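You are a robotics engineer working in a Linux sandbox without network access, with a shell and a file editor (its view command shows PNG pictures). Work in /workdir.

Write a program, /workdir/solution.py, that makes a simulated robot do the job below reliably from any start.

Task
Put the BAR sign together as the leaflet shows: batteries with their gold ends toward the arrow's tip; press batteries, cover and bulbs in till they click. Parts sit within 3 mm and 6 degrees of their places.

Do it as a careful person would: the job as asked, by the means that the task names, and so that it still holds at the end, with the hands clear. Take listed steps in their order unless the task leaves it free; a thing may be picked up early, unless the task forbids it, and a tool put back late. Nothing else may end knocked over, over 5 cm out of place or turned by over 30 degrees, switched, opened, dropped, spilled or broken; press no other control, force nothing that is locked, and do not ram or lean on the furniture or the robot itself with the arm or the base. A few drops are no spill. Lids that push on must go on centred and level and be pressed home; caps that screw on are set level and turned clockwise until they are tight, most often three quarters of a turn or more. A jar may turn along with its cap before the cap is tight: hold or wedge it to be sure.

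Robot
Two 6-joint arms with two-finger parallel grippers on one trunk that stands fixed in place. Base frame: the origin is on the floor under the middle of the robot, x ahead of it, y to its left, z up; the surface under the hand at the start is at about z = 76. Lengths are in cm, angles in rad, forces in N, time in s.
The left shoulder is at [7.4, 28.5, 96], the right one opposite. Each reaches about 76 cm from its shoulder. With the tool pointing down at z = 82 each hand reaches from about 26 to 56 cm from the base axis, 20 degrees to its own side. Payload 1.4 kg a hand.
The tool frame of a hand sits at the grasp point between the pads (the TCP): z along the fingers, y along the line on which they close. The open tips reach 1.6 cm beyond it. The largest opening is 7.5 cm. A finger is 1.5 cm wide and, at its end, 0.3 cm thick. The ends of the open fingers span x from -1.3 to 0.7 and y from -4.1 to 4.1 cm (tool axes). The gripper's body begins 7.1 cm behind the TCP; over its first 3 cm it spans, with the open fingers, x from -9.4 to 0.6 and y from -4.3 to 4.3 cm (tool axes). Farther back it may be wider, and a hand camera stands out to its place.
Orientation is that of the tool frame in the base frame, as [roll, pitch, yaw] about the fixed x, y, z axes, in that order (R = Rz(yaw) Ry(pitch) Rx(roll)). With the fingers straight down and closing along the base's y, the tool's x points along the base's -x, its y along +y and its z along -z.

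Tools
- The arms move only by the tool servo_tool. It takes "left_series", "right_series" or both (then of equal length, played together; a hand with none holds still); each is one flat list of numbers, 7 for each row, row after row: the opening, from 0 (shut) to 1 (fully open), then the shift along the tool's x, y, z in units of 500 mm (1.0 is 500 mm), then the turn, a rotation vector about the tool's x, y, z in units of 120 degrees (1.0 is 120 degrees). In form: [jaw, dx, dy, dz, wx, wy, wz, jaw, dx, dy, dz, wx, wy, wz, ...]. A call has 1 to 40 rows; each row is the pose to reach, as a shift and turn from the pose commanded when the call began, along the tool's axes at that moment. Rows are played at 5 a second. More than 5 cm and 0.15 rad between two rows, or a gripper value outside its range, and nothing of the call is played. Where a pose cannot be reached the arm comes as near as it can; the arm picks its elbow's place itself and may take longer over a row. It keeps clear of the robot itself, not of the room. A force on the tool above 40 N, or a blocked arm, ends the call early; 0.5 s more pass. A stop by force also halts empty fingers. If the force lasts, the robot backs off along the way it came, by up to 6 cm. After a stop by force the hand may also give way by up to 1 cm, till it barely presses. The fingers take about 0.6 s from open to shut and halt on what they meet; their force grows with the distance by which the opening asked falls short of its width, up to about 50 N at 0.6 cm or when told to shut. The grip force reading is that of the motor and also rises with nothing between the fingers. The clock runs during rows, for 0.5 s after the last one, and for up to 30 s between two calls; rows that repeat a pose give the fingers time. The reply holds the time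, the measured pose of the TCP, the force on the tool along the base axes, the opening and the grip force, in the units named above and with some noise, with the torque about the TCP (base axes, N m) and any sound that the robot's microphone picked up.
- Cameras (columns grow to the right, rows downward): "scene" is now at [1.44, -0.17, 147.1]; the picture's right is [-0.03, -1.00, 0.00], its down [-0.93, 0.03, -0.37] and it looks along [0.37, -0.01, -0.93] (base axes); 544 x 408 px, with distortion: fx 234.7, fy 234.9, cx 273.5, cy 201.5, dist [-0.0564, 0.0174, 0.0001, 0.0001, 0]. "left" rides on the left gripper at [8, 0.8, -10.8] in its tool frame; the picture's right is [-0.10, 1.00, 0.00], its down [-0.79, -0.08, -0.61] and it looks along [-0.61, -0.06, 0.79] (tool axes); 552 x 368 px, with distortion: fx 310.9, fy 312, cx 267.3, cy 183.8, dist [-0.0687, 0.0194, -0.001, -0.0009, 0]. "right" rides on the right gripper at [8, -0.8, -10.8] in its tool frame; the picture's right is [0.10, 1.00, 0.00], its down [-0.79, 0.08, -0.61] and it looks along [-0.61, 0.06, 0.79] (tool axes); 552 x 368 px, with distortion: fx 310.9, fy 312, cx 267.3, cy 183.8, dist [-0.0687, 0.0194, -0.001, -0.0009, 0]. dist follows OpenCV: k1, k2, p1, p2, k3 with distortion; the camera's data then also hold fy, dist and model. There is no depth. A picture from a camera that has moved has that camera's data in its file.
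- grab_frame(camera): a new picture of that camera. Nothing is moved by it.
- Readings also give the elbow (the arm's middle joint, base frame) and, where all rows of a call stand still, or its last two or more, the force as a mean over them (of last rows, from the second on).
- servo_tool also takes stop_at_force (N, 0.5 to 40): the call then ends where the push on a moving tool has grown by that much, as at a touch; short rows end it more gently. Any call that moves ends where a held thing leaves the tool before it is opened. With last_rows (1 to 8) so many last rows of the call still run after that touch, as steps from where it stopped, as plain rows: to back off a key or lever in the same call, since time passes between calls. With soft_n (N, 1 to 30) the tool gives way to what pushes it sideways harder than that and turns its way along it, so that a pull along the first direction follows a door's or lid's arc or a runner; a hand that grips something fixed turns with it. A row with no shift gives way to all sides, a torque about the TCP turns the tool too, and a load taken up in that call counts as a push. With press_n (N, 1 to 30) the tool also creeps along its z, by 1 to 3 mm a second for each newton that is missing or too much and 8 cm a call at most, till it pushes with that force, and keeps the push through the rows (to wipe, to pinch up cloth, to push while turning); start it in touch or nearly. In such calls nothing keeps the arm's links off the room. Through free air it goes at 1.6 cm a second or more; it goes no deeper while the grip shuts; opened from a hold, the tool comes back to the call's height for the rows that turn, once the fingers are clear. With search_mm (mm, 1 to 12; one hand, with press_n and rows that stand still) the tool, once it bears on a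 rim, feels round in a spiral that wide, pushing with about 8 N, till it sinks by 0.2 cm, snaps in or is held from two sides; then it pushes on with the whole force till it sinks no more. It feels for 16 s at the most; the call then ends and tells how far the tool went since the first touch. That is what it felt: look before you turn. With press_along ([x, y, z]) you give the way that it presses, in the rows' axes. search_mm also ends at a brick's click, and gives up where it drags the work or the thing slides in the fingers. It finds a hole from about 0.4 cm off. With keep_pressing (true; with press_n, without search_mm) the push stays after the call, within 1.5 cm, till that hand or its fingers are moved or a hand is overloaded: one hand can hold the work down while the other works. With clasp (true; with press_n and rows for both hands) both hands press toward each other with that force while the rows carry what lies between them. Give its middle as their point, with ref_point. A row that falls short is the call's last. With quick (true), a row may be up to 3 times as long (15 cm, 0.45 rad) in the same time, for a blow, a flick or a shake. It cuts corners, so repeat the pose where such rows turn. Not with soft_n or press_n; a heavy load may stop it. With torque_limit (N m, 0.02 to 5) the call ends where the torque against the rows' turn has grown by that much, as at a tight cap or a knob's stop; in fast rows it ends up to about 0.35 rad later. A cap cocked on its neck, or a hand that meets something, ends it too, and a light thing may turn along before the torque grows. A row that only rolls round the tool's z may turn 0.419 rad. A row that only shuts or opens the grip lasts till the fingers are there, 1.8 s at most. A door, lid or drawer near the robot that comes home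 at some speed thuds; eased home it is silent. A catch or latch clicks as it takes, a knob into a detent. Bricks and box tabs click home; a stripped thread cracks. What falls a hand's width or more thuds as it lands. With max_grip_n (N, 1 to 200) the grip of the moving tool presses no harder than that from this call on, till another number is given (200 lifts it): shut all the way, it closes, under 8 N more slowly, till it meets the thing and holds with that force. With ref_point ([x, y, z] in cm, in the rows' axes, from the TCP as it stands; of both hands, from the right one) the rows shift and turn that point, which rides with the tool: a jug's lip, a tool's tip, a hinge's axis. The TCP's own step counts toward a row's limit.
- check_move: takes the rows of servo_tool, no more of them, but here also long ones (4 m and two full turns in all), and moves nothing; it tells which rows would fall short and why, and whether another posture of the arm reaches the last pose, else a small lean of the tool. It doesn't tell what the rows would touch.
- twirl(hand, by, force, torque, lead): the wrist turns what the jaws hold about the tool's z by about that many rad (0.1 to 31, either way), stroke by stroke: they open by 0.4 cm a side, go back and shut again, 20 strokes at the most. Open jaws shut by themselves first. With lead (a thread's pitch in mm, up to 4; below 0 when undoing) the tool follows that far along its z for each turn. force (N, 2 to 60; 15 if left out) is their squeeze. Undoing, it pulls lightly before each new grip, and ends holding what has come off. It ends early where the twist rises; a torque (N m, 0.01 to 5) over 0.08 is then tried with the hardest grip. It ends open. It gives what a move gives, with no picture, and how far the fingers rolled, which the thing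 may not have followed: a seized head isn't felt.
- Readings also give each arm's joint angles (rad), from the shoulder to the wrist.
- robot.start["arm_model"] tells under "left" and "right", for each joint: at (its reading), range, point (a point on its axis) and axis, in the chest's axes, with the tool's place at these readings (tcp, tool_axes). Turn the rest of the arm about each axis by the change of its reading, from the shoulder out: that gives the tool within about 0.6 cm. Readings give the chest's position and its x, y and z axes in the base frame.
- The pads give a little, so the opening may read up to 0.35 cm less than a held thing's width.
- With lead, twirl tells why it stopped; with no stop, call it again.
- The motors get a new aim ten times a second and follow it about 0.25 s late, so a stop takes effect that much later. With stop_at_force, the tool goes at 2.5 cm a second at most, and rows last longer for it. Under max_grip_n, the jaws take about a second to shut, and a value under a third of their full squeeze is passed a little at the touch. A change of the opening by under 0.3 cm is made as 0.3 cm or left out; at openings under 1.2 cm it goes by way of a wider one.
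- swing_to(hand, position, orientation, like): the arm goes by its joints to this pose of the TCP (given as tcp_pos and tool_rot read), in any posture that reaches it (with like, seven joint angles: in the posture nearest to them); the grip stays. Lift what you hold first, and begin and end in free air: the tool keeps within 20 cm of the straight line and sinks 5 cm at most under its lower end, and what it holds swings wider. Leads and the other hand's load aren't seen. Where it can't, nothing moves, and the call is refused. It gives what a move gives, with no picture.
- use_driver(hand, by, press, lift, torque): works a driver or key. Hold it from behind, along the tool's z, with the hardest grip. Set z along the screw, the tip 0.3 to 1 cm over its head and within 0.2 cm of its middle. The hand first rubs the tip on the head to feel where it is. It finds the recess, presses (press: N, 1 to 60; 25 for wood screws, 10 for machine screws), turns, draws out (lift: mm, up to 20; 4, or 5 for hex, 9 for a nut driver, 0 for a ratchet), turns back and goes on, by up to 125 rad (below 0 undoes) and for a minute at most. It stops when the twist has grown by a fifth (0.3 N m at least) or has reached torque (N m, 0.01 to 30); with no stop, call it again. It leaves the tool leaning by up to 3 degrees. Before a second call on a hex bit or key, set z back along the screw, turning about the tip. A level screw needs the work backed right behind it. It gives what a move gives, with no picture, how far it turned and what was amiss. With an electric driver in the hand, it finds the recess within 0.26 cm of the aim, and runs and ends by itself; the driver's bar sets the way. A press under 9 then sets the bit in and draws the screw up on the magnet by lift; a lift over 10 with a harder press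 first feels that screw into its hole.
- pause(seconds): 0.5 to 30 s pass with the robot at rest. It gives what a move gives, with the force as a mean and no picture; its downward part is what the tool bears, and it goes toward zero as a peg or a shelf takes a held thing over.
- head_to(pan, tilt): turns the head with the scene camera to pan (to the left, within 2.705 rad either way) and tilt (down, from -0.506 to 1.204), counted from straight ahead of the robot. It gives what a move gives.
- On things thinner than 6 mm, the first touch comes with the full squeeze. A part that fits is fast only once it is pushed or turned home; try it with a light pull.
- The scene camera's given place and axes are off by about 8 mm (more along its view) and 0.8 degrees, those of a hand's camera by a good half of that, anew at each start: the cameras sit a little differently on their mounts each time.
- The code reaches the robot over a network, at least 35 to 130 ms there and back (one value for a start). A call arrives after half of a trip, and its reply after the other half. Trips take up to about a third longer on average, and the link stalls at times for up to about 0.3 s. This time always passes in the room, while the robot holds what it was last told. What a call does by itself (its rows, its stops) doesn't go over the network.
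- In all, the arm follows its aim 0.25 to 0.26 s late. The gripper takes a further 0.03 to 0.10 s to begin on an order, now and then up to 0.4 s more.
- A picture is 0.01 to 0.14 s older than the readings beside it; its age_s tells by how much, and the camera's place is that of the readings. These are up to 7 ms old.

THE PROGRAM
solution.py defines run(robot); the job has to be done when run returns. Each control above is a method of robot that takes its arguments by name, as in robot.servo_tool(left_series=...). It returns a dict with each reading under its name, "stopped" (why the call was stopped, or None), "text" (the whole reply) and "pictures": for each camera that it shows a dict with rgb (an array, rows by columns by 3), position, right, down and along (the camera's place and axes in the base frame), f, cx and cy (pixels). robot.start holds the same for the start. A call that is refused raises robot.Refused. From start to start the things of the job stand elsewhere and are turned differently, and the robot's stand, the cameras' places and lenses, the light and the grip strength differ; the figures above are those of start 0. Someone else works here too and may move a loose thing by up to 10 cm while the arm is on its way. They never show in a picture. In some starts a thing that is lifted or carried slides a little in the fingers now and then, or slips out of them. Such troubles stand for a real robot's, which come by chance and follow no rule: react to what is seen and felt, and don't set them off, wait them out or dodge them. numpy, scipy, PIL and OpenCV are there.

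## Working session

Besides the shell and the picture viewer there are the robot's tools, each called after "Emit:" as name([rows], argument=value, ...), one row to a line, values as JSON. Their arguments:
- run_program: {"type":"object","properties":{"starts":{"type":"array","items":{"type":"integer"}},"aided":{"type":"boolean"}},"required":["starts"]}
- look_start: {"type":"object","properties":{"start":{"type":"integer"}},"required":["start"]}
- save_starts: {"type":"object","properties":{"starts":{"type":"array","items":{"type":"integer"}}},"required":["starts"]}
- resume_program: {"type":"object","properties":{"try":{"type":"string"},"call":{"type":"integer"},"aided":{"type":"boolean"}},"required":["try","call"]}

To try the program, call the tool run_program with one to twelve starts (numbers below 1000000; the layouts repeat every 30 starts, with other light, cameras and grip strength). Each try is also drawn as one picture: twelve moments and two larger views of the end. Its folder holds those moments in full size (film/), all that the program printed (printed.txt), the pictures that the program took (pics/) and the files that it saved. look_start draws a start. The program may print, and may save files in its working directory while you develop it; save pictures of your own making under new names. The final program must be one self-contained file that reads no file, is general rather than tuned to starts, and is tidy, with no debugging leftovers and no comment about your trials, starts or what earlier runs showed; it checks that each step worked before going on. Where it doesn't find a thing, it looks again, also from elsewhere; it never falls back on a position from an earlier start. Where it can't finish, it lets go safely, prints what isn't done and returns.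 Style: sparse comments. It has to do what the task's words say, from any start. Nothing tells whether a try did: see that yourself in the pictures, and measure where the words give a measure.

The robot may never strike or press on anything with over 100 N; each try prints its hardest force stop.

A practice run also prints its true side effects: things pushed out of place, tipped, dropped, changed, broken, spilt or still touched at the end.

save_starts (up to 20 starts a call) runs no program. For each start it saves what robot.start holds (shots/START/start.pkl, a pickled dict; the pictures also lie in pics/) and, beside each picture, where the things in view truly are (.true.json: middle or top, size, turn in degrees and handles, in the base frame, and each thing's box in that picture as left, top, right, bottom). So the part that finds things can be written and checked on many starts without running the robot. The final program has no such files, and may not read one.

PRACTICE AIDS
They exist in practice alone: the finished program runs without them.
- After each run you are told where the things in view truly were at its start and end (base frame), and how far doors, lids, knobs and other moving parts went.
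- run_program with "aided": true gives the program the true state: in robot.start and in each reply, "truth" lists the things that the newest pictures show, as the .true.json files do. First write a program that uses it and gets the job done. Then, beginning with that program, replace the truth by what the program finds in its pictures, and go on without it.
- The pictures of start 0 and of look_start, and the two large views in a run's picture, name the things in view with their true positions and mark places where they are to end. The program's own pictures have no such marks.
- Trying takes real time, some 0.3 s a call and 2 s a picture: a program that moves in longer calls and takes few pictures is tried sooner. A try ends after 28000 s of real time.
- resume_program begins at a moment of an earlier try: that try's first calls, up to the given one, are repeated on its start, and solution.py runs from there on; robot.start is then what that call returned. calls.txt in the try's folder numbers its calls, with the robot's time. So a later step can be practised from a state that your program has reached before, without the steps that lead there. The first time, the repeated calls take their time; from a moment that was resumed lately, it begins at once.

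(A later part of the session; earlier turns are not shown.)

```bash
cd /workdir && cat src/a_geometry.py src/b_pictures.py src/c_hand.py
```

```text
"""Assembles the BAR sign: batteries, cover, letter tiles, white bulbs, yellow bulbs.

Lengths are in cm. Poses are 4x4 matrices; a small motion is a rotation vector followed by a shift.
"""
import itertools

import cv2
import numpy as np
from scipy.spatial.transform import Rotation

X, Y, Z = np.eye(3)
DOWN = np.diag([-1.0, 1.0, -1.0])
DEG = np.pi / 180


class Trouble(Exception):
    """A step did not work."""


# ---------------------------------------------------------------- geometry

def rot(w):
    return cv2.Rodrigues(np.asarray(w, float))[0]


def rotvec(R):
    return Rotation.from_matrix(R).as_rotvec()


def pose(p=(0, 0, 0), R=np.eye(3)):
    T = np.eye(4)
    T[:3, :3], T[:3, 3] = R, p
    return T


def level(p, yaw=0.0):
    return pose(p, rot(Z * yaw))


def motion(d):
    return pose(d[3:], rot(d[:3]))


def between(A, B):
    D = inv(A) @ B
    return np.r_[rotvec(D[:3, :3]), D[:3, 3]]


def inv(T):
    return np.linalg.inv(T)


def apply(T, P):
    return np.asarray(P, float) @ T[:3, :3].T + T[:3, 3]


def shifted(T, d):
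    return pose(d) @ T


def norm(v):
    return np.linalg.norm(v, axis=-1)


def unit(v):
    return v / np.maximum(norm(v), 1e-9)[..., None]


def heading(v):
    return np.arctan2(v[1], v[0])


def slant(T):
    return np.arccos(np.clip(T[2, 2], -1, 1))


def flat(T, height):
    return level((T[0, 3], T[1, 3], height), heading(T[:3, 0]))


def corners(half):
    return np.array(list(itertools.product((-1, 1), repeat=3))) * half


def block(low, high):
    """A box, as (pose, half sizes)."""
    return pose(np.add(low, high) / 2), np.subtract(high, low) / 2


def carried(T, boxes):
    return [(T @ B, half) for B, half in boxes]


def clearance(P, boxes, most=6.0):
    """Signed distance from each point to the nearest box, capped at most."""
    Q = P.reshape(-1, 3)
    best = np.full(len(Q), most)
    for B, half in boxes:
        near = np.arange(len(Q))
        for k, extent in list(enumerate(np.abs(B[:3, :3]) @ half + most))[::-1]:
            near = near[np.abs(Q[near, k] - B[k, 3]) < extent]
        d = np.abs((Q[near] - B[:3, 3]) @ B[:3, :3]) - half
        best[near] = np.minimum(best[near], norm(np.maximum(d, 0)) + np.minimum(d.max(-1), 0))
    return best.reshape(P.shape[:-1])


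def hidden(eye, P, boxes, margin=0.1):
    """Which points lie behind a box, seen from eye. A box does not hide its own surface."""
    out = np.zeros(len(P), bool)
    for B, half in boxes:
        e, Q = (eye - B[:3, 3]) @ B[:3, :3], (P - B[:3, 3]) @ B[:3, :3]
        ray = Q - e + 1e-9
        a, b = (-half - margin - e) / ray, (half + margin - e) / ray
        enter, leave = np.minimum(a, b).max(1), np.maximum(a, b).min(1)
        out |= (enter < leave) & (enter < 1) & (leave > 0) & (np.abs((np.abs(Q) - half).max(1)) > margin)
    return out


# ---------------------------------------------------------------- pictures

# Ranges of log(red/green), log(blue/green) and of the brightest channel. Glossy black also mirrors its surroundings.
COLOURS = {
    'red': ((0.54, 3), (-0.25, 0.3), (25, 400)),
    'green': ((-0.55, -0.14), (-0.35, -0.04), (25, 220)),
    'blue': ((-1.2, -0.05), (0.22, 3), (30, 400)),
    'teal': ((-3, -0.24), (-0.08, 0.16), (35, 400)),
    'yellow': ((-0.02, 0.42), (-3, -0.62), (50, 400)),
    'gold': ((-0.04, 0.27), (-1.2, -0.22), (50, 400)),
    'white': ((-0.13, 0.14), (-0.2, 0.1), (135, 400)),
    'cream': ((-0.13, 0.15), (-0.26, 0.08), (110, 400)),
    'black': ((-0.14, 0.17), (-0.14, 0.15), (-50, 125), (-0.2, 0.4), (-0.34, 0.15), (-50, 92)),
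    'dark': ((-0.2, 0.6), (-0.6, 0.2), (-50, 80)),
}
SWELL = 0.4
MAT = (-0.32, -0.17, 110)
# Channel weights whose sum rises outward across each kind of edge on the sign.
CONTRASTS = {'bright': (0, -0.5, -0.5), 'on red': (1, -0.3, -0.3), 'hole': (0.5, 0.5, 0.5), 'wood': (-1, 0, 0)}


class Picture:
    def __init__(self, data):
        self.rgb = cv2.GaussianBlur(np.asarray(data['rgb'], np.float32), (0, 0), 0.7)
        self.focal = np.array([data['f'], data.get('fy', data['f'])])
        self.centre = np.array([data['cx'], data['cy']])
        self.dist = np.array(data.get('dist', np.zeros(5)), float)
        axes = np.array([data['right'], data['down'], data['along']], float).T
        self.place = pose(data['position'], rot(rotvec(axes)))
        self.free = np.ones(self.rgb.shape[:2], np.float32)
        self.tones, self.maps = balanced_tones(self.rgb), {}

    def project(self, P):
        """Pixels of points given in the camera's frame."""
        x, y = np.moveaxis(P[..., :2] / np.maximum(P[..., 2:], 0.05), -1, 0).clip(-2, 2)
        k1, k2, p1, p2 = self.dist[:4]
        r2 = x * x + y * y
        scale = 1 + k1 * r2 + k2 * r2 * r2
        u = x * scale + 2 * p1 * x * y + p2 * (r2 + 2 * x * x)
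        v = y * scale + 2 * p2 * x * y + p1 * (r2 + 2 * y * y)
        return np.stack([u, v], -1) * self.focal + self.centre

    def pixels(self, P):
        return self.project(apply(inv(self.place), P))

    def cover(self, P):
        """Leaves the outline of these camera-frame points out of all searches."""
        hull = cv2.convexHull(np.round(self.project(P)).astype(np.int32))
        cv2.fillConvexPoly(self.free, hull, 0)
        cv2.polylines(self.free, [hull], True, 0, 3)

    def colour(self, name):
        """How well each pixel matches a colour, from 0 to 1."""
        if name not in self.maps:
            self.maps[name] = colour_match(self.tones, name)
        return self.maps[name]


def colour_match(tones, name):
    low, high = np.moveaxis(np.array(COLOURS[name], np.float32).reshape(-1, 3, 1, 1, 2), -1, 0)
    soft = np.array([0.08, 0.08, 30], np.float32).reshape(3, 1, 1)
    return np.clip(0.5 + np.minimum(tones - low, high - tones) / soft, 0, 1).prod(1).max(0)


def balanced_tones(rgb):
    """The three values that COLOURS speaks of, with the camera's cast and brightness taken out by the green mat."""
    r, g, b = np.moveaxis(np.log(rgb + 10), -1, 0)
    tones = np.stack([r - g, b - g, rgb.max(2)])
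    mat = colour_match(tones, 'green') > 0.5
    if mat.mean() > 0.015:
        seen = np.median(tones[:, mat], 1)
        tones[:2] -= np.clip(seen[:2] - MAT[:2], -0.12, 0.12)[:, None, None] * np.clip((258 - tones[2]) / 30, 0, 1)
        tones[2] *= np.clip(MAT[2] / seen[2], 0.7, 1.4) ** 0.7
    return tones


def sample(image, uv, how=cv2.INTER_LINEAR):
    rows = np.asarray(uv, np.float32).reshape(-1, uv.shape[-2], 2)
    return cv2.remap(image, rows, None, how).reshape(uv.shape[:-1] + image.shape[2:])


class Mark:
    """Points of a model that show a colour ('on'), that do not ('off'), or beyond whose outline it ends ('around')."""

    def __init__(self, kind, colour, points, normals, weight=1.0):
        self.kind, self.colour, self.weight = kind, colour, weight
        self.points = np.array(points, float)
        self.normals = np.broadcast_to(normals, self.points.shape)

    def match(self, pic, T):
        turn = T[:, :3, :3].transpose(0, 2, 1)
        P, normals = self.points @ turn + T[:, None, :3, 3], self.normals @ turn
        facing = -(unit(P) * normals).sum(-1)
        weight = np.clip(facing, 0, 0.5) + 1e-6
        if self.kind == 'around':
            P, weight = P + normals * (0.15 + 1.6 * P[..., 2:] / pic.focal[0]), np.exp(-(facing / 0.25) ** 2) + 1e-6
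        uv = pic.project(P)
        match, free = sample(pic.colour(self.colour), uv), sample(pic.free, uv)
        match = free * (match if self.kind == 'on' else 1 - match) + (1 - free) * 0.5
        return (match * weight).sum(1) / weight.sum(1)


class Pattern:
    """Points of a model that are light, and others that are dark."""
    weight = 1.0

    def __init__(self, light, dark):
        self.points = np.vstack([light, dark])
        self.signs = np.r_[np.ones(len(light)), -np.ones(len(dark))]

    def match(self, pic, T):
        uv = pic.project(self.points @ T[:, :3, :3].transpose(0, 2, 1) + T[:, None, :3, 3])
        free = sample(pic.free, uv) + 1e-6
        a, b = (v - (v * free).sum(1, keepdims=True) / free.sum(1, keepdims=True) for v in (sample(pic.rgb, uv)[..., 0], self.signs))
        agree = (a * b * free).sum(1) / np.sqrt(((a * a + 25) * free).sum(1) * (b * b * free).sum(1) + 1e-9)
        return np.clip(agree, 0, 1) * free.mean(1) + 0.4 * (1 - free.mean(1))


def likeness(pic, shape, poses):
    """How well the picture shows the shape at each pose, from 0 to 1."""
    T = inv(pic.place) @ poses
    matches = [np.concatenate([mark.match(pic, T[i:i + 2000]) for i in range(0, len(T), 2000)]) for mark in shape.marks]
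    return np.exp(np.average(np.log(0.15 + 0.85 * np.array(matches)), 0, [mark.weight for mark in shape.marks]))


def climb(pic, shape, start, spread, rounds=9, crowd=70):
    """Improves a pose by random steps about the world's axes; returns its likeness and the pose."""
    draw = np.random.default_rng(0)
    spread, best = np.array(spread, float), np.zeros(6)
    for i in range(rounds):
        steps = best + draw.normal(size=(crowd, 6)) * spread * 0.75 ** i
        steps[0] = best
        poses = np.tile(start, (crowd, 1, 1))
        poses[:, :3, :3] = Rotation.from_rotvec(steps[:, :3]).as_matrix() @ start[:3, :3]
        poses[:, :3, 3] += steps[:, 3:]
        scores = likeness(pic, shape, poses)
        order = np.argsort(0.002 * np.square(steps / (spread + 1e-9)).sum(1) - scores)
        best = steps[order[:5]].mean(0) if i < rounds - 2 else steps[order[0]]
    return scores[order[0]], poses[order[0]]


def search(pic, shape, poses, spread, most=6, apart=1.5):
    """The best of many poses, each improved, as a sorted list of (likeness, pose)."""
    if not len(poses):
        return []
    scores, found = likeness(pic, shape, poses), []
    while len(found) < most and scores.max() > 0.52:
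        T = poses[scores.argmax()]
        found.append(climb(pic, shape, T, spread))
        turned = np.einsum('nij,ij->n', poses[:, :3, :3], T[:3, :3]) < 2.4
        scores[(norm(poses[:, :3, 3] - T[:3, 3]) < apart) & ~turned] = 0
    return sorted(found, key=lambda item: -item[0])


# An edge is (kind, points, tangents, outward directions).

def line(kind, a, b, out, spacing=0.6):
    a, b = np.array(a, float), np.array(b, float)
    n = max(1, round(norm(b - a) / spacing))
    return kind, a + np.outer((np.arange(n) + 0.5) / n, b - a), np.tile(unit(b - a), (n, 1)), np.tile(out, (n, 1))


def arc(kind, centre, axis, middle, radius, span=1.3, n=8):
    angles = np.linspace(-span, span, n)[:, None]
    out = np.cos(angles) * middle + np.sin(angles) * np.cross(axis, middle)
    return kind, centre + radius * out, np.cross(axis, out), out


def loop(kind, points, sign=1, spacing=0.6):
    points = np.array(points, float)
    return [line(kind, a, b, sign * unit(np.cross(b - a, Z)), spacing) for a, b in zip(points, np.roll(points, -1, 0))]


def box_edges(kind, half, bevel, eye, spacing=0.33):
    """The outline of a box with rounded edges."""
    edges = []
    for k, a, b in itertools.product(range(3), (-1, 1), (-1, 1)):
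        along, first, second = np.roll(np.eye(3), -k, 0) * [[1], [a], [b]]
        middle, run = (first + second) * (half - bevel), along * (half - 0.2)
        if (first @ (eye - middle)) * (second @ (eye - middle)) < 0:
            out = unit(np.cross(along, eye - middle))
            out *= np.sign(out @ (first + second))
            edges.append(line(kind, middle + bevel * out - run, middle + bevel * out + run, out, spacing))
    return edges


def drum_edges(kind, axis, low, high, radius, eye, ends):
    """The sides of a cylinder, and the outline of the ends whose direction along the axis is listed."""
    up = eye - axis * (eye @ axis)
    lean, up = min(0.9, radius / norm(up)), unit(up)
    edges = []
    for s in (-1, 1):
        out = lean * up + s * np.sqrt(1 - lean ** 2) * np.cross(axis, up)
        edges.append(line(kind, low * axis + radius * out, high * axis + radius * out, out, 0.22))
    for s in ends:
        centre = axis * (high if s > 0 else low)
        edges.append(arc(kind, centre, axis, -up, radius, 1.1) if s * axis @ (eye - centre) > 0 else
                     arc(kind, centre, axis, up, radius, 1.1)[:3] + (np.tile(s * axis, (8, 1)),))
    return edges


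def ball_edges(kind, radius, eye):
    view, ratio = unit(eye), radius / norm(eye)
    middle = unit(Z - view * view[2] + 1e-3 * X)
    return [arc(kind, view * radius * ratio, view, middle, radius * np.sqrt(1 - ratio ** 2), 3.06, 44)]


def rectangle(u, half_u, half_v, z):
    return [(u - half_u, -half_v, z), (u + half_u, -half_v, z), (u + half_u, half_v, z), (u - half_u, half_v, z)]


def edge_strength(pic, kind, uv):
    """Edge strength along rows of pixels that run outward in half-pixel steps, less four steps at each end."""
    rgb = sample(pic.rgb, uv, cv2.INTER_CUBIC)
    if kind == 'ridge':
        level_ = rgb[..., 1:].mean(-1)
        sides = np.stack([level_[:, 8:], level_[:, :-8]])
        return level_[:, 4:-4] - (sides.max(0) + sides.mean(0)) / 2
    rise = rgb[:, 5:-3] - rgb[:, 3:-5]
    if kind in CONTRASTS:
        return rise @ np.array(CONTRASTS[kind])
    if kind == 'finger':
        return norm(rise) * (rise.max(-1) > 0)
    if kind == 'crease':
        return norm(rise)
    match = sample(pic.colour(kind), uv)
    deeper = sample(pic.colour(kind), uv - 5 * (uv[:, 1:2] - uv[:, :1]))
    return norm(rise), 0.1 + np.maximum(match, 0.8 * deeper)[:, :-8] * (1 - 0.8 * match[:, 8:])


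def find_edges(pic, T, edges, reach, boxes):
    """Looks for each edge point along its normal. T is the model's pose in the camera's frame."""
    kinds = np.concatenate([[e[0]] * len(e[1]) for e in edges])
    P, along, out = (np.vstack([e[i] for e in edges]) for i in (1, 2, 3))
    uv = pic.project(apply(T, P))
    normal = unit((pic.project(apply(T, P + 0.01 * along)) - uv)[:, ::-1] * (-1, 1))
    normal *= np.sign(((pic.project(apply(T, P + 0.01 * out)) - uv) * normal).sum(1))[:, None]
    seen = sample(pic.free, uv[:, None] + np.array([-2, 0, 2])[:, None] * normal[:, None]).min(1) > 0.99
    seen &= (apply(T, P)[:, 2] > 3) & ~hidden(inv(T)[:3, 3], P, boxes)
    kinds, P, uv, normal = kinds[seen], P[seen], uv[seen], normal[seen]
    steps = np.arange(-reach - 2, reach + 2.01, 0.5)
    offset, found = np.zeros(len(P)), np.zeros(len(P), bool)
    for kind in set(kinds):
        mine = kinds == kind
        track = uv[mine, None] + steps[:, None] * normal[mine, None]
        strength, weight = edge_strength(pic, kind, track), 1
        if kind in COLOURS:
            strength, weight = strength
        free = sample(pic.free, track)
        score = np.maximum(strength, 0) ** 0.7 * weight * np.exp(-0.7 * (steps[4:-4] / reach) ** 2)
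        score *= free[:, 8:] * free[:, :-8]
        peak = (strength[:, 1:-1] >= strength[:, 2:]) & (strength[:, 1:-1] >= strength[:, :-2])
        score = score[:, 1:-1] * peak
        i, rows = score.argmax(1), np.arange(mine.sum())
        a, b, c = (strength[rows, i + k] for k in range(3))
        offset[mine] = steps[i + 5] + 0.25 * (a - c) / np.minimum(a - 2 * b + c, -1e-6)
        found[mine] = score[rows, i] > 1.2
    outline = np.isin(kinds, list(COLOURS))
    return P[found], (uv + offset[:, None] * normal)[found], normal[found], outline[found], len(P)


class Fit:
    """Aligns a model's edges with a picture.

    guess is the model's pose in the world, edges a function of the eye in the model's frame, and
    spread tells how far the guess may be off, as a motion of the frame pivot (given in the world).
    A seventh unknown is the number of pixels by which blur and glare swell a coloured outline.
    """

    def __init__(self, pic, guess, edges, spread, reaches, boxes=(), pivot=None, start=None):
        pivot = pose(guess[:3, 3]) if pivot is None else pivot
        before, after = inv(pic.place) @ pivot, inv(pivot) @ guess
        prior = np.diag(1 / np.square([*spread, SWELL]))
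        d = np.zeros(7) if start is None else np.r_[between(pivot, start @ inv(after)), 0]
        info, self.count, self.share, self.score = np.zeros((7, 7)), 0, 0.0, 0.0
        for reach in reaches:
            T = before @ motion(d[:6]) @ after
            P, uv, normal, outline, seen = find_edges(pic, T, edges(inv(T)[:3, 3]), reach, carried(inv(pic.place @ T), boxes))
            if len(P) < 6:
                self.count, self.share = 0, 0.0
                break

            def miss(d):
                return ((pic.project(apply(before @ motion(d[:6]) @ after, P)) - uv) * normal).sum(1) + d[6] * outline

            noise = max(0.35, reach / 5)
            for _ in range(4):
                r = miss(d)
                J = np.array([miss(d + e) - r for e in np.eye(7) * 1e-5]).T / 1e-5
                weighted = J.T / (noise ** 2 + r ** 2) / 3
                info = weighted @ J
                d = d - np.linalg.solve(info + prior, weighted @ r + prior @ d)
            self.count = int((np.abs(miss(d)) < 0.8).sum())
            self.share, self.score = self.count / seen, 2 * self.count - seen - d @ prior @ d
        self.motion, self.pose, self.swell = d[:6], pivot @ motion(d[:6]) @ after, d[6]
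        self.info = info[:6, :6] - np.outer(info[6, :6], info[6, :6]) / (info + prior)[6, 6]
        self.spread = np.sqrt(np.diag(np.linalg.inv(info + prior)))[:6]


def best_fit(fits, least, count, enough=2):
    """The best of the fits that match a share and a count of their edge points. A share of enough ends the trying."""
    good = []
    for fit in fits:
        if fit.count >= count and fit.share > least:
            good.append(fit)
            if fit.share > enough:
                break
    return max(good, key=lambda fit: fit.score, default=None)


# ---------------------------------------------------------------- the hand (tool frame)

FINGER_Z = np.array([-4.5, -3.5, -2.5, -1.5, -0.5, 0.5, 1.5])
FINGER_FRONT = [0.72, 0.74, 0.71, 0.83, 0.65, 0.73, 0.70]
FINGER_BACK = [-4.6, -3.93, -3.3, -2.67, -2.07, -1.35, -0.4]
FINGER_THICK = [2.07, 1.63, 1.26, 0.70, 0.64, 0.40, 0.24]
TIP = 1.6
FULL = 7.5


def finger_edges(width):
    edges = []
    for s in (-1, 1):
        outer = np.c_[FINGER_FRONT, s * (width / 2 + np.array(FINGER_THICK)), FINGER_Z]
        inner = np.c_[FINGER_BACK, np.full(7, s * width / 2), FINGER_Z][1:]
        edges += [line('finger', a, b, s * Y, 0.25) for a, b in zip(outer, outer[1:])]
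        edges += [line('finger', a, b, -s * Y, 0.35) for a, b in zip(inner, inner[1:])]
    return edges


def hand_outlines(width):
    """Convex pieces that cover the hand in its own camera's picture."""
    pieces = [np.array(list(itertools.product((-4, 0.8), (-7, 7), (-8, -6))), float)]
    sections = [(TIP, -0.32, 0.26), (0.5, -1.35, 0.44), (-1.4, -2.65, 0.8), (-4.5, -4.7, 2.15), (-6.3, -6.5, 2.9)]
    for s, pair in itertools.product((-1, 1), zip(sections, sections[1:])):
        pieces.append(np.array([(x, s * (width / 2 + t), z) for z, back, thick in pair
                                for x in (back, 0.76) for t in (0, thick)]))
    return pieces


def hand_points(width):
    """Balls (x, y, z, radius) that cover the fingers, the gripper's body and the camera."""
    balls = []
    for z in (TIP, 1.3, 0.95, 0.55, 0.1, -0.4, -1, -1.7, -2.5, -3.4, -4.3, -5.3, -6.3):
        back = np.interp(z, [-6.3, -1.4, 0.5, TIP], [-6.5, -2.65, -1.35, -0.32])
        thick = np.interp(z, [-6.3, -4.5, -1.4, 0.5, TIP], [2.9, 2.15, 0.8, 0.44, 0.26])
        for x in np.linspace(back, 0.74, 4 if z == TIP else 2):
            balls += [(x, s * (width / 2 + t), z, 0) for s in (-1, 1) for t in (0, thick)]
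    balls += itertools.product(np.linspace(-8.6, -0.2, 5), np.linspace(-3.5, 3.5, 4), [-7.9], [1.1])
    balls += itertools.product((-7.4, -1.4), (-2.5, 2.5), (-11, -15), [2.6])
    balls += [(8.5, y, -11.45, 1.75) for y in (-0.85, 0.85)] + [(6, 0, -12.5, 1.75), (3, 0, -12.5, 1.75)]
    return np.array(balls, float)


def hand_turn(azimuth, tilt, roll=0.0):
    """The tool's axes with its fingers leaning from straight down toward a compass direction."""
    return rot(Z * azimuth) @ rot(-Y * tilt) @ DOWN @ rot(Z * roll)
```

```bash
cd /workdir && cat src/d_kit.py src/e_arm.py
```

```text
# ---------------------------------------------------------------- the kit
# The sign's frame: x toward the arrow's tip, y toward the letters' tops, z up from the board.

TABLE, BOARD_HEIGHT, TRAY_TOP = 76.0, 1.2, 1.8
FACE, RIM, FRAME_TOP, SOCKET_TOP, HOLDER_TOP = 1.9, 2.69, 2.456, 3.135, 3.28
OUTLINE = np.array([(-17.6, -7.08), (7.7, -7.08), (7.7, -11.02), (18.12, 0), (7.7, 11.02), (7.7, 7.08), (-17.6, 7.08)])
HOLDER, SLOTS = -13.27, (1.49, -1.49)
FRAMES = {'B': -5.8, 'A': -0.41, 'R': 4.99}
SOCKETS = {'white': [(0, 5), (10.2, 0), (0, -5)], 'yellow': [(9.6, 6), (-8.5, 5), (15, 0), (9.6, -6), (-8.5, -5)]}
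ALL_SOCKETS = SOCKETS['white'] + SOCKETS['yellow']
SEATS = [('battery', pose((HOLDER, v, 2.78))) for v in SLOTS] + [('cover', pose((HOLDER, 0, FACE + 1.04)))]
SEATS += [('tile ' + letter, pose((u, 0, FACE + 0.86))) for letter, u in FRAMES.items()]
SEATS += [(colour + ' bulb', pose((u, v, SOCKET_TOP + 1.77))) for colour in SOCKETS for u, v in SOCKETS[colour]]
LETTERS = {
    'B': [[(-1.16, 0.12), (0.32, 0.12), (0.72, 0.34), (0.91, 0.78), (0.91, 1.16), (0.72, 1.6), (0.32, 1.8), (-1.16, 1.8),
           (-1.16, -1.8), (0.42, -1.8), (0.93, -1.55), (1.15, -1.12), (1.15, -0.58), (0.93, -0.15), (0.32, 0.12)]],
    'A': [[(-1.26, -1.81), (0, 1.81), (1.26, -1.81)], [(-0.86, -0.71), (0.86, -0.71)]],
    'R': [[(-1.15, -1.84), (-1.15, 1.8), (0.41, 1.8), (0.88, 1.57), (1.1, 1.11), (1.1, 0.61), (0.88, 0.17), (0.41, -0.08),
           (-1.15, -0.08)], [(0.05, -0.08), (1.15, -1.84)]],
}


def grid(*values):
    return np.array(list(itertools.product(*values)), float)


def tube(axis, heights, radius, n=8):
    """Points on a cylinder, and their normals."""
    out = np.array([rot(axis * angle) @ Y for angle in np.arange(n) * 2 * np.pi / n])
    return np.vstack([h * axis + radius * out for h in heights]), np.tile(out, (len(heights), 1))


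def box_marks(colour, half):
    sides, rim = [], []
    for k, a, t in itertools.product(range(3), (-1, 1), (-0.8, 0, 0.8)):
        along, first, second = np.roll(np.eye(3), -k, 0) * [[1], [a], [1]]
        sides += [((along * t + first + second * u) * half, first) for u in (-0.8, 0, 0.8)]
        for b, angle in itertools.product((-1, 1), (0.3, 0.785, 1.27)):
            rim.append(((along * t + first + b * second) * half, first * np.cos(angle) + b * second * np.sin(angle)))
    return [Mark('on', colour, *zip(*sides)), Mark('around', colour, *zip(*rim))]


class Board:
    """The green mat with the bulbs' tray. Its origin is the middle of its top."""
    pose, half = None, np.array([38.5, 15.0, BOARD_HEIGHT / 2])
    tray = block((14, -13.6, 0), (36, -3.8, TRAY_TOP))
    holes = grid((16, 22, 28, 34), (-11.6, -5.8), [TRAY_TOP])
    backdrop = [block((-70, 18, 4), (70, 40, 30)), block((-40, 16, -2), (26, 40, 4))]
    sign_room = block((-38.5, -14, 0), (9, 15, 6))
    solid = [block(-half * (1, 1, 2), half * (1, 1, 0)), tray]
    solid += [block(p - (0.3, 0.15, 0), p + (0.3, 0.15, 0.3)) for p in grid((-32.3, -29.3, -23.7, -20.7), (-12.6, -10.8), [0])]

    def __init__(self):
        _, inside, _, out = (np.vstack(column) for column in zip(*loop('', rectangle(0, 38.5, 15, 0), 1, 3)))
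        tray = grid(np.linspace(15, 35, 6), (-12.8, -8.7, -4.6), [TRAY_TOP])
        self.marks = [Mark('on', 'green', inside - 0.9 * out, Z), Mark('off', 'green', inside + 0.9 * out, Z),
                      Mark('on', 'green', inside - 2.5 * out, Z), Mark('off', 'green', tray, Z)]

    def edges(self, eye):
        centre, half = self.tray[0][:3, 3], self.tray[1]
        tray = [(kind, P + centre, along, out) for kind, P, along, out in box_edges('wood', half, 0, eye - centre, 0.6)]
        return loop('green', rectangle(0, 38.5, 15, 0), 1, 1.0) + tray


class Sign:
    pose, sure = None, False

    def __init__(self):
        self.fittings = [block((u - 0.9, v - 0.9, FACE), (u + 0.9, v + 0.9, SOCKET_TOP)) for u, v in ALL_SOCKETS]
        self.fittings += [block((u - 0.2, -2.6, FACE), (u + 0.2, 2.6, HOLDER_TOP)) for u in (HOLDER - 2.76, HOLDER + 2.76)]
        self.frames = [block((-8.45, v - 0.2, FACE), (7.63, v + 0.2, FRAME_TOP)) for v in (-2.94, 2.94)]
        self.frames += [block((u - 0.2, -3, FACE), (u + 0.2, 3, FRAME_TOP)) for u in (-8.24, -3.1, 2.29, 7.43)]
        for a, b in zip(OUTLINE, np.roll(OUTLINE, -1, 0)):
            wall = level(np.r_[(a + b) / 2, RIM / 2], heading(b - a))
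            self.fittings.append((wall, np.array([norm(b - a) / 2, 0.12, RIM / 2])))
        self.floors = [block((-17.6, -7.08, 0), (10, 7.08, FACE)), block((-8.45, -3.14, 0), (7.63, 3.14, FRAME_TOP)),
                       block((HOLDER - 2.96, -2.6, 0), (HOLDER + 2.96, 2.6, 2.06)),
                       (level((12.5, 0, FACE / 2), np.pi / 4), np.array([3.9, 3.9, FACE / 2]))]
        self.solid = self.fittings + self.floors
        self.solid += [block((HOLDER + u - 0.25, -2.55, 0), (HOLDER + u + 0.25, 2.55, 2.85)) for u in (-1.6, 1.6)]
        _, rim, _, out = (np.vstack(column) for column in zip(*loop('', np.c_[OUTLINE, np.full(7, FACE)], 1, 1.5)))
        sockets = np.c_[ALL_SOCKETS, np.full(8, 2.6)]
        holder = grid(HOLDER + np.array([-2, 0, 2]), (-1.8, 0, 1.8), [2.3])
        self.marks = [Mark('on', 'red', rim - 1.1 * out + 0.3 * Z, Z), Mark('off', 'red', rim + 1.1 * out + 0.5 * Z, Z),
                      Mark('off', 'red', np.vstack([sockets, holder]), Z)]

    def edges(self, eye):
        edges = loop('ridge', np.c_[OUTLINE, np.full(7, RIM)])
        edges += loop('bright', rectangle(FRAMES['A'], 8.04, 3.14, FRAME_TOP))
        for u in FRAMES.values():
            edges += loop('bright', rectangle(u, 2.235, 2.736, FRAME_TOP), -1)
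        for u, v in ALL_SOCKETS:
            near = unit(np.array([eye[0] - u, eye[1] - v, 0]))
            edges += [arc('on red', np.array([u, v, FACE]), Z, near, 0.966),
                      arc('on red', np.array([u, v, SOCKET_TOP]), Z, -near, 0.966),
                      arc('hole', np.array([u, v, SOCKET_TOP]), Z, -near, 0.62, n=6)]
        for s in (-1, 1):
            z = FACE if s * eye[1] > 2.59 else 2.06
            edges.append(line('on red', (HOLDER - 2.5, s * 2.59, z), (HOLDER + 2.5, s * 2.59, z), s * Y))
            z = FACE if s * (eye[0] - HOLDER) > 2.96 else HOLDER_TOP
            edges.append(line('on red', (HOLDER + s * 2.96, -2.5, z), (HOLDER + s * 2.96, 2.5, z), s * X))
        return edges


class Part:
    """A loose part.

    rests are the ways it can lie on a surface, twins the turns that leave it looking the same, and entry
    its height above the seat where it may first touch. holds are tool poses in the part's frame, each with
    the width that it spans and a cost; skewed ones are good enough only for fetching it.
    """
    pose, seat, sure, clicks, tips = None, None, False, True, True
    twins, skewed, faces, leans, homes = [np.eye(4)], [], [], [0], np.zeros((0, 4, 4))
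    stances, room, relay, blur = 16, 1.6, 5.0, 0.06
    spread, play = (0.1, 0.1, 0.15, 0.4, 0.4, 0.3), np.array([0.04, 0.1, 0.06, 0.22, 0.15, 0.22])

    @property
    def fitted(self):
        return self.seat is not None

    @property
    def solid(self):
        return [(np.eye(4), self.half)]

    @property
    def rests(self):
        return [level(Z * self.half[2], yaw) for yaw in np.arange(16) * np.pi / 8]

    @property
    def hull(self):
        return np.vstack([apply(B, grid(*[np.linspace(-1, 1, 3 + 2 * (h > 2)) for h in half[:2]], (-1, 1)) * half) for B, half in self.solid])

    def tidy(self, T):
        """Of the poses that look the same, the most upright."""
        return T

    def pinched(self, grip):
        """What closing fingers make of the part's pose in the tool's frame: they centre it and square it up."""
        square = min((s * grip[:3, k] for k in self.faces for s in (-1, 1)), key=lambda axis: -axis[1], default=Y)
        return pose(grip[:3, 3] * (1, 0, 1), rot(np.cross(square, Y)) @ grip[:3, :3])

    @staticmethod
    def awkwardness(turns):
        return np.array([25 * (1 - T[2, 2]) for T in turns])


class Slab(Part):
    faces, leans = [0, 1], np.array([0, -12, 12, -24, 24]) * DEG

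    def __init__(self):
        self.holds = self.pinches([0], range(0, 71, 5))
        self.skewed = self.pinches([-30, -20, -15, -10, -5, 5, 10, 15, 20, 30], range(20, 71, 5))

    def pinches(self, twists, tilts):
        """Holds from each side, with the fingertips short of the middle by slide and above the bottom by foot."""
        holds = []
        for side, twist, tilt, foot in itertools.product(range(4 // len(self.twins)), twists, tilts, (0.55, 0.85, 1.15)):
            length, width, height = self.half[[side % 2, 1 - side % 2, 2]]
            turn, skew = hand_turn(0, tilt * DEG), abs(np.tan(twist * DEG))
            for slide in np.unique(np.minimum([0, 0.8, 1.6, length] if not twist else [0, length], length - 0.6 - width * skew)):
                ahead = max(0.75, 1.5 - tilt / 45)
                behind = min(0.5 + (2 * height - foot) * np.tan(tilt * DEG), length - slide - width * skew)
                span = 2 * width / np.cos(twist * DEG) + skew * (ahead + behind)
                place = (-turn[0] @ (0.1, 0, 1.0), np.tan(twist * DEG) * (behind - ahead) / 2, foot - height - turn[2] @ (0.74, 0, TIP))
                cost = 0.5 * slide ** 2 + (foot / height) ** 3 + (tilt / 45) ** 2 + (twist / 11) ** 2 + 8 * np.exp((span - FULL) / 0.3)
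                if span < FULL - 0.45:
                    holds.append((level((0, 0, 0), side * np.pi / 2) @ level(-slide * X, twist * DEG) @ pose(place, turn), span, cost))
        return holds


class Battery(Part):
    """Its x axis points to the gold end."""
    name, colour, half, entry = 'battery', 'blue', np.array([2.5, 0.715, 0.715]), 1.25
    twins = [pose(R=rot(X * roll * DEG)) for roll in range(-27, 28, 3)]
    holds = [(hand_turn(way, tilt * DEG), depth) for way in (0, np.pi) for tilt in (0, 10, 20, 30) for depth in (0.3, 0.45, 0.6)]
    holds = [(pose((-turn[0] @ (0.1, 0, 1.0), 0, -depth - turn[2] @ (0.74, 0, TIP)), turn), 1.43, 6 * (0.6 - depth) + 8 * turn[0, 2] ** 2)
             for turn, depth in holds]

    def __init__(self):
        rim, out = tube(X, (-2, -0.8, 0.5), 0.715, 16)
        self.marks = [Mark('on', 'blue', *tube(X, (-2.1, -1.3, -0.4, 0.5), 0.6)), Mark('around', 'blue', rim, out),
                      Mark('off', 'blue', [(-3.4, 0, 0), (1.6, 0, 0.5), (2, 0, 0.5)], Z, 0.5),
                      Mark('on', 'gold', *tube(X, (1.4, 1.9), 0.5), 0.4)]

    def edges(self, eye):
        band = arc('blue', 0.96 * X, X, unit(eye * (0, 1, 1)), 0.715, 1.1)[:3] + (np.tile(X, (8, 1)),)
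        return (drum_edges('blue', X, -2.5, 0.96, 0.715, eye, [-1]) + [band] +
                drum_edges('crease', X, 0.96, 2.31, 0.715, eye, [1]))

    def tidy(self, T):
        return T @ pose(R=rot(X * np.arctan2(-T[2, 1], T[2, 2])))

    def pinched(self, grip):
        return pose(grip[:3, 3] * (1, 0, 1), rot(np.cross(grip[:3, 0], grip[:3, 0] * (1, 0, 1))) @ grip[:3, :3])


class Cover(Slab):
    name, colour, half, entry = 'cover', 'black', np.array([3.33, 2.95, 1.04]), 1.4
    twins, stances = [np.eye(4), level((0, 0, 0), np.pi)], 8

    def __init__(self):
        super().__init__()
        self.marks = box_marks('black', self.half)

    def edges(self, eye):
        return box_edges('black', self.half, 0.04, eye)


class Tile(Slab):
    half, entry, clicks = np.array([2.2, 2.7, 0.86]), FRAME_TOP - FACE, False
    solid = [block(-half, half + 0.25 * Z)]

    def __init__(self, letter, colour):
        super().__init__()
        self.name, self.colour = 'tile ' + letter, colour
        strokes = [(np.r_[a, 0.82], np.r_[b, 0.82]) for stroke in LETTERS[letter] for a, b in zip(stroke, stroke[1:])]
        spine = np.vstack([line('', a, b, Z, 0.1)[1] for a, b in strokes])
        sides = [line('', a, b, s * unit(np.cross(b - a, Z)), 0.3)[1:] for a, b in strokes for s in (-1, 1)]
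        P, along, out = (np.vstack(column) for column in zip(*sides))
        alone = norm((P + 0.5 * out)[:, None] - spine).min(1) > 0.44
        self.flanks = P[alone], along[alone], out[alone]
        bare = grid(np.linspace(-1.85, 1.85, 7), np.linspace(-2.35, 2.35, 8), [0.86])
        bare = bare[norm(bare[:, None] - spine).min(1) > 0.55]
        faces, rim = box_marks(colour, self.half - 0.05)
        upright = np.abs(faces.normals[:, 2]) < 0.5
        letter = spine[::4] + 0.15 * Z
        self.marks = [Mark('on', colour, bare, Z), Pattern(letter, bare) if colour == 'teal' else Pattern(bare, letter), rim,
                      Mark('on', colour, faces.points[upright], faces.normals[upright], 0.4)]

    def edges(self, eye):
        edges = box_edges(self.colour, self.half, 0.2, eye)
        if eye[2] > 2:
            P, along, side = self.flanks
            out = unit(np.cross(along, eye - P))
            out *= np.sign((out * side).sum(1))[:, None]
            out = np.where(out[:, 2:] < 0, side, out)
            edges.append(('bright' if self.colour == 'teal' else 'hole', P + 0.295 * out, along, out))
        return edges


class Bulb(Part):
    """Its origin is the globe's centre; the stem points along -z."""
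    COLLAR, FOOT = -1.77, -2.82
    half, entry, tips = np.array([1.25, 1.25, -FOOT]), 1.05, False
    spread, stances, relay, blur = (0.03, 0.03, 0.3, 0.4, 0.4, 0.1), 1, 7.0, 0.22
    solid = [block((-1.1, -1.1, -1.1), (1.1, 1.1, 1.25)), block((-0.7, -0.7, FOOT), (0.7, 0.7, -1.1))]
    rests = [level(Z * -FOOT)] + [level(Z * 1.25, yaw) @ pose(R=rot(Y * 76 * DEG)) for yaw in np.arange(12) * np.pi / 6]
    twins = [level((0, 0, 0), yaw) for yaw in np.arange(24) * np.pi / 12]
    homes = np.array([pose(hole + 1.77 * Z) for hole in Board.holes])
    holds = [(pose(R=hand_turn(0, tilt * DEG)) @ pose((0.2, 0, -0.6)), 2.5, (tilt / 35) ** 2) for tilt in range(0, 56, 5)]

    def __init__(self, colour):
        self.name, self.colour = colour + ' bulb', colour
        out = np.array([rot(Z * 2.4 * i) @ rot(Y * np.arccos(1 - (i + 0.5) / 40)) @ Z for i in range(80)])
        self.marks = [Mark('on', colour, 1.1 * out[:64:2], out[:64:2]), Mark('around', colour, 1.25 * out, out),
                      Mark('on', 'dark', *tube(Z, [-1.6], 0.85, 12), 0.3)]

    def edges(self, eye):
        edges = drum_edges('dark', Z, self.COLLAR, -1.15, 0.87, eye, [-1])
        edges += drum_edges('crease', Z, self.FOOT, self.COLLAR - 0.3, 0.57, eye, [-1])
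        shown = [norm(np.cross(e[1], unit(e[1] - eye))) > 1.35 for e in edges]
        return ball_edges(self.colour, 1.238, eye) + [(e[0],) + tuple(a[m] for a in e[1:]) for e, m in zip(edges, shown)]

    def tidy(self, T):
        return pose(T[:3, 3]) if slant(T) < 0.15 else T @ level((0, 0, 0), heading(-Z @ T[:3, :3]))


# ---------------------------------------------------------------- arms

JOINTS = [0, 1, 3, 4, 5, 6]
# Learnt for each arm: six joint offsets, the sag of three joints, the base's shift, the first joint's play.
ERROR_SPREAD = np.array([0.04] * 6 + [0.012] * 3 + [1.5] * 3 + [0.002])
PLAY = np.array([0.0022, 0.0005, 0.0005, 0.0005, 0.001, 0.0005])
TRAIL = np.array([0.0024, 0.006, 0.004, 0.004, 0.0034, 0.0032])
STIFFNESS = np.array([6000, 7500, 6500, 1100, 1000, 1000])


class Arm:
    def __init__(self, robot, side):
        self.robot, self.side = robot, side
        start, model = robot.start, robot.start['arm_model'][side]
        chest = pose(start['chest position'], rot(rotvec(np.array(start['chest axes']).T)))
        self.zero, self.limits = np.array(model['at'])[JOINTS], np.array(model['range'])[JOINTS]
        self.points = apply(chest, np.array(model['point'])[JOINTS])
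        self.axes = unit(np.array(model['axis'])[JOINTS] @ chest[:3, :3].T)
        self.tool_at_zero = chest @ pose(model['tcp'], rot(rotvec(np.array(model['tool_axes']).T)))
        self.base = self.points[0]
        self.outward = np.sign(self.base[1])
        self.forget()
        self.way = np.zeros(6)
        self.heard, self.load = '', np.zeros((0, 3))
        self.note(start)
        self.command, self.aim, self.astray = self.read, self.q, False
        self.opening = self.width
        self.mount = inv(self.read) @ Picture(start['pictures'][side]).place

    def forget(self):
        self.errors, self.sightings = np.zeros(len(ERROR_SPREAD)), []

    def note(self, reply):
        turn = Rotation.from_euler('xyz', reply[self.side + '_tool_rot']).as_matrix()
        self.read = pose(reply[self.side + '_tcp_pos'], turn)
        self.q = self.inverse(self.read[None], np.array(reply[self.side + '_joint angles'])[JOINTS], False)[0][0]
        self.width = reply[self.side + '_width']
        self.force = np.array(reply[self.side + '_contact_force'])

    def chain(self, q):
        """Tool poses, joint points and joint axes for rows of joint angles."""
        T, points, axes = np.tile(np.eye(4), (len(q), 1, 1)), [], []
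        for point, axis, angle in zip(self.points, self.axes, (q - self.zero).T):
            points.append(T[:, :3, :3] @ point + T[:, :3, 3])
            axes.append(T[:, :3, :3] @ axis)
            link = np.tile(np.eye(4), (len(q), 1, 1))
            link[:, :3, :3] = Rotation.from_rotvec(np.outer(angle, axis)).as_matrix()
            link[:, :3, 3] = point - link[:, :3, :3] @ point
            T = T @ link
        return T @ self.tool_at_zero, np.stack(points, 1), np.stack(axes, 1)

    def true_chain(self, q, errors):
        T, points, axes = self.chain(q)
        true = q + errors[:6]
        levers = np.cross(axes[:, 1:4], T[:, None, :3, 3] - points[:, 1:4])[..., 2]
        true[:, 1:4] += errors[6:9] * levers / 40
        T, points, axes = self.chain(true)
        return pose(errors[9:12]) @ T, points + errors[9:12], axes

    def inverse(self, goals, q=None, true=True):
        """Joint angles for tool poses, and how far each set stays inside the joints' ranges."""
        if q is None:
            q = np.tile([0, 0.7, 1.3, 0.8, np.pi / 2, 0], (len(goals), 1))
            for joint, now, wanted in ((0, lambda T: T[:, :3, 3] - self.base, goals[:, :3, 3] - self.base),
                                       (5, lambda T: T[:, :3, 1], goals[:, :3, 1])):
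                T, _, axes = self.chain(q)
                turn = np.arctan2(wanted[:, 1], wanted[:, 0]) - np.arctan2(now(T)[:, 1], now(T)[:, 0])
                q[:, joint] += turn * np.sign(axes[:, joint, 2])
        q = np.broadcast_to(q, (len(goals), 6)).copy()
        busy, miss = np.arange(len(goals)), np.ones(len(goals))
        for _ in range(25):
            T, points, axes = self.true_chain(q[busy], self.errors) if true else self.chain(q[busy])
            turn = rotvec(goals[busy, :3, :3] @ T[:, :3, :3].transpose(0, 2, 1))
            e = np.c_[(goals[busy, :3, 3] - T[:, :3, 3]) / 30, turn]
            Jt = np.concatenate([np.cross(axes, T[:, None, :3, 3] - points) / 30, axes], 2)
            step = np.linalg.solve(Jt @ Jt.transpose(0, 2, 1) + 1e-5 * np.eye(6), Jt @ e[..., None])[..., 0]
            q[busy] += step / np.maximum(1, np.abs(step).max(1) / 0.4)[:, None]
            miss[busy] = np.abs(e).max(1)
            busy = busy[miss[busy] > 5e-5]
            if not len(busy):
                break
        q[:, [0, 5]] = (q[:, [0, 5]] + np.pi) % (2 * np.pi) - np.pi
        margin = np.minimum(q - self.limits[:, 0], self.limits[:, 1] - q)
        margin[:, 2] *= 0.6 * np.abs(margin[:, 2])  # a nearly straight elbow leaves little reach to spare
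        return q, np.where(miss < 1e-3, margin.min(1), -1)

    def first_reached(self, goals, margin=0.25):
        reached = self.inverse(np.array(goals))[1] > margin
        return goals[reached.argmax()] if reached.any() else None

    def predicted(self, q, way, errors):
        play = PLAY + np.eye(6)[0] * errors[12]
        return self.true_chain(np.atleast_2d(q - play * way), errors)[0]

    @property
    def tool(self):
        """Where the tool truly is, as far as is known."""
        return self.predicted(self.q, self.way, self.errors)[0]

    def learn(self, tool, info):
        """Refits the arm's errors with one more sighting of the tool's true pose."""
        floor = np.diag(np.square([0.0015] * 3 + [0.05] * 3))
        weight = np.linalg.cholesky(np.linalg.inv(np.linalg.inv(info + 1e-3 * np.eye(6)) + floor)).T
        self.sightings.append((self.q, self.way, tool, weight))
        q, way, seen, weights = (np.array(column) for column in zip(*self.sightings))

        def miss(errors):
            D = inv(seen) @ self.predicted(q, way, errors)
            return (weights @ np.c_[rotvec(D[:, :3, :3]), D[:, :3, 3]][..., None])[..., 0]

        prior = np.diag(1 / ERROR_SPREAD ** 2)
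        for _ in range(3):
            r = miss(self.errors)
            J = np.array([(miss(self.errors + e) - r).ravel() for e in np.eye(len(prior)) * 1e-5]).T / 1e-5
            weighted = J.T * np.repeat(1 / (1 + (r ** 2).sum(1) / 40), 6)
            self.errors = self.errors - np.linalg.solve(weighted @ J + prior, weighted @ r.ravel() + prior @ self.errors)

    def play(self, poses, opening=None):
        """Sends commanded poses to the robot and tells whether all of them were played."""
        self.opening = float(np.clip(self.opening if opening is None else opening, 0, FULL))
        for i in range(0, len(poses), 40):
            moves = [between(self.command, T) for T in poses[i:i + 40]]
            rows = [np.r_[self.opening / FULL, d[3:] / 50, d[:3] / (120 * DEG)] for d in moves]
            reply = self.robot.servo_tool(**{self.side + '_series': np.ravel(rows).tolist()})
            self.note(reply)
            self.heard += reply.get('heard') or ''
            self.command = poses[i:i + 40][-1]
            if reply['stopped'] or 'out of reach' in reply['text']:
                self.command, self.aim, self.astray = self.read, self.q, True
                return False
        return True

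    def rows(self, aims, pace=1.0):
        rows = []
        for a, b in zip(aims, aims[1:]):
            T = self.chain(np.linspace(a, b, 9))[0]
            d = np.array([between(A, B) for A, B in zip(T, T[1:])])
            n = int(max(norm(d[:, 3:]).max() / 3.2, norm(d[:, :3]).max() / 0.11) * 8 / pace) + 1
            rows += list(self.chain(np.linspace(a, b, n + 1)[1:])[0])
        return rows

    def push(self, force, origin=None):
        """The joints are springs: aims them so far beyond origin, or where they stand, that the tool pushes with this force."""
        self.regain()
        T, points, axes = self.true_chain(self.q[None], self.errors)
        aim = (self.q if origin is None else origin) + np.cross(axes[0], T[0, :3, 3] - points[0]) @ force / STIFFNESS
        rows = self.rows([self.aim, aim], 0.4)
        if self.play(rows + rows[-1:] * 2):
            self.aim = aim

    def follow(self, path, opening=None):
        """Moves through joint angles, leading each joint by as much as friction makes it trail."""
        play = PLAY + np.eye(6)[0] * self.errors[12]
        last, way, aims = self.q - play * self.way, self.way, [self.aim]
        for q in path:
            way = np.where(np.abs(q - last) > 4e-4, np.sign(q - last), way)
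            aims.append(q + (play + TRAIL) * way)
            last = q
        rows = self.rows(aims)
        self.way = way
        if not self.play(rows + rows[-1:], opening):
            raise Trouble(f'the {self.side} arm was stopped')
        self.aim = aims[-1]

    def straight(self, *goals, step=2.5, opening=None):
        """Moves the tool along straight lines, and waits where the way turns back so as not to cut the corner."""
        self.regain()
        tools, before = [], np.zeros(3)
        for start, goal in zip((self.tool,) + goals, goals):
            d, shift = between(start, goal), goal[:3, 3] - start[:3, 3]
            n = int(max(norm(d[3:]) / step, norm(d[:3]) / 0.09)) + 1
            tools += [start] * 3 * int(shift @ before < 0) + [start @ motion(d * (i + 1) / n) for i in range(n)]
            before = shift
        path, margin = self.inverse(np.array(tools), self.q)
        if margin.min() < 0:
            raise Trouble('a pose is out of reach')
        self.follow(path, opening)

    def gaps(self, tools, boxes, width):
        """How clear of the boxes the hand and the points of its load stay at each pose."""
        balls = np.vstack([hand_points(width), np.c_[self.load, np.zeros(len(self.load))]])
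        P = balls[:, :3] @ tools[:, :3, :3].transpose(0, 2, 1) + tools[:, None, :3, 3]
        return (clearance(P, boxes) - balls[:, 3]).min(1)

    def travel(self, goal, boxes, opening=FULL):
        """Goes to a pose in free air, arching over whatever is in the way."""
        self.regain()
        end, margin = self.inverse(goal[None])
        if margin[0] < 0:
            raise Trouble('a pose is out of reach')
        tools = self.true_chain(np.linspace(self.q, end[0], 9), self.errors)[0]
        length = norm(np.diff(tools[:, :3, 3], axis=0)).sum() + 15 * norm(between(tools[0], goal)[:3])
        share = np.linspace(0, 1, int(length / 3) + 3)
        plain = self.q + np.outer(share, end[0] - self.q)
        tools = self.true_chain(plain, self.errors)[0]
        inward = unit((self.base - tools[:, :3, 3]) * (1, 1, 0))
        ramp = np.minimum(share, 1 - share) * length
        opening = self.opening if len(self.load) else opening
        best = None
        for up, back in ((0, 0), (2, 0), (3, 3), (5, 1), (6, 6), (9, 3), (10, 10), (14, 8), (16, 16)):
            arch = tools.copy()
            arch[:, :3, 3] += (up * Z + back * inward) * np.tanh(1.2 * ramp / (up + 1))[:, None]
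            path, margin = self.inverse(arch, plain)
            gaps = self.gaps(arch, boxes, max(self.width, opening))
            needed = np.minimum(1.8, np.minimum(gaps[0] + 0.2 * share * length, gaps[-1] + 0.2 * (1 - share) * length))
            short = (needed - gaps).max()
            if margin[1:].min() >= 0 and (best is None or short < best[0]):
                best = short, path
                if short < 0.05:
                    break
        if best is None or best[0] > 1.2:
            raise Trouble('no clear way')
        self.follow(best[1][1:], opening)

    def grip(self, opening):
        self.regain()
        self.play([self.command] * 4, opening)

    def regain(self):
        """After a stop the commanded pose is unknown; an absolute move in free air settles it again."""
        if self.astray:
            angles = Rotation.from_matrix(self.read[:3, :3]).as_euler('xyz')
            goal, q = self.read, self.q
            try:
                self.note(self.robot.swing_to(hand=self.side, position=goal[:3, 3].tolist(), orientation=angles.tolist(),
                                              like=np.insert(q, 2, 0).tolist()))
            except self.robot.Refused:
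                return
            self.command, self.aim, self.astray = goal, q, False

    def picture(self, mask=True):
        pic = Picture(self.robot.grab_frame(camera=self.side)['pictures'][self.side])
        pic.place = self.tool @ self.mount
        for piece in hand_outlines(self.width) if mask else []:
            pic.cover(apply(inv(self.mount), piece))
        return pic

    def measure_mount(self):
        """Finds how the camera sits on the hand from the outlines of its open fingers."""
        pic = self.picture(mask=False)
        fit = Fit(pic, self.tool, lambda eye: finger_edges(self.width), [0.004] * 3 + [0.4] * 3,
                  [24, 18, 12, 8, 5, 3, 2], pivot=pic.place)
        if fit.share > 0.7:
            self.mount = inv(fit.pose) @ pic.place
        return fit.share > 0.7
```

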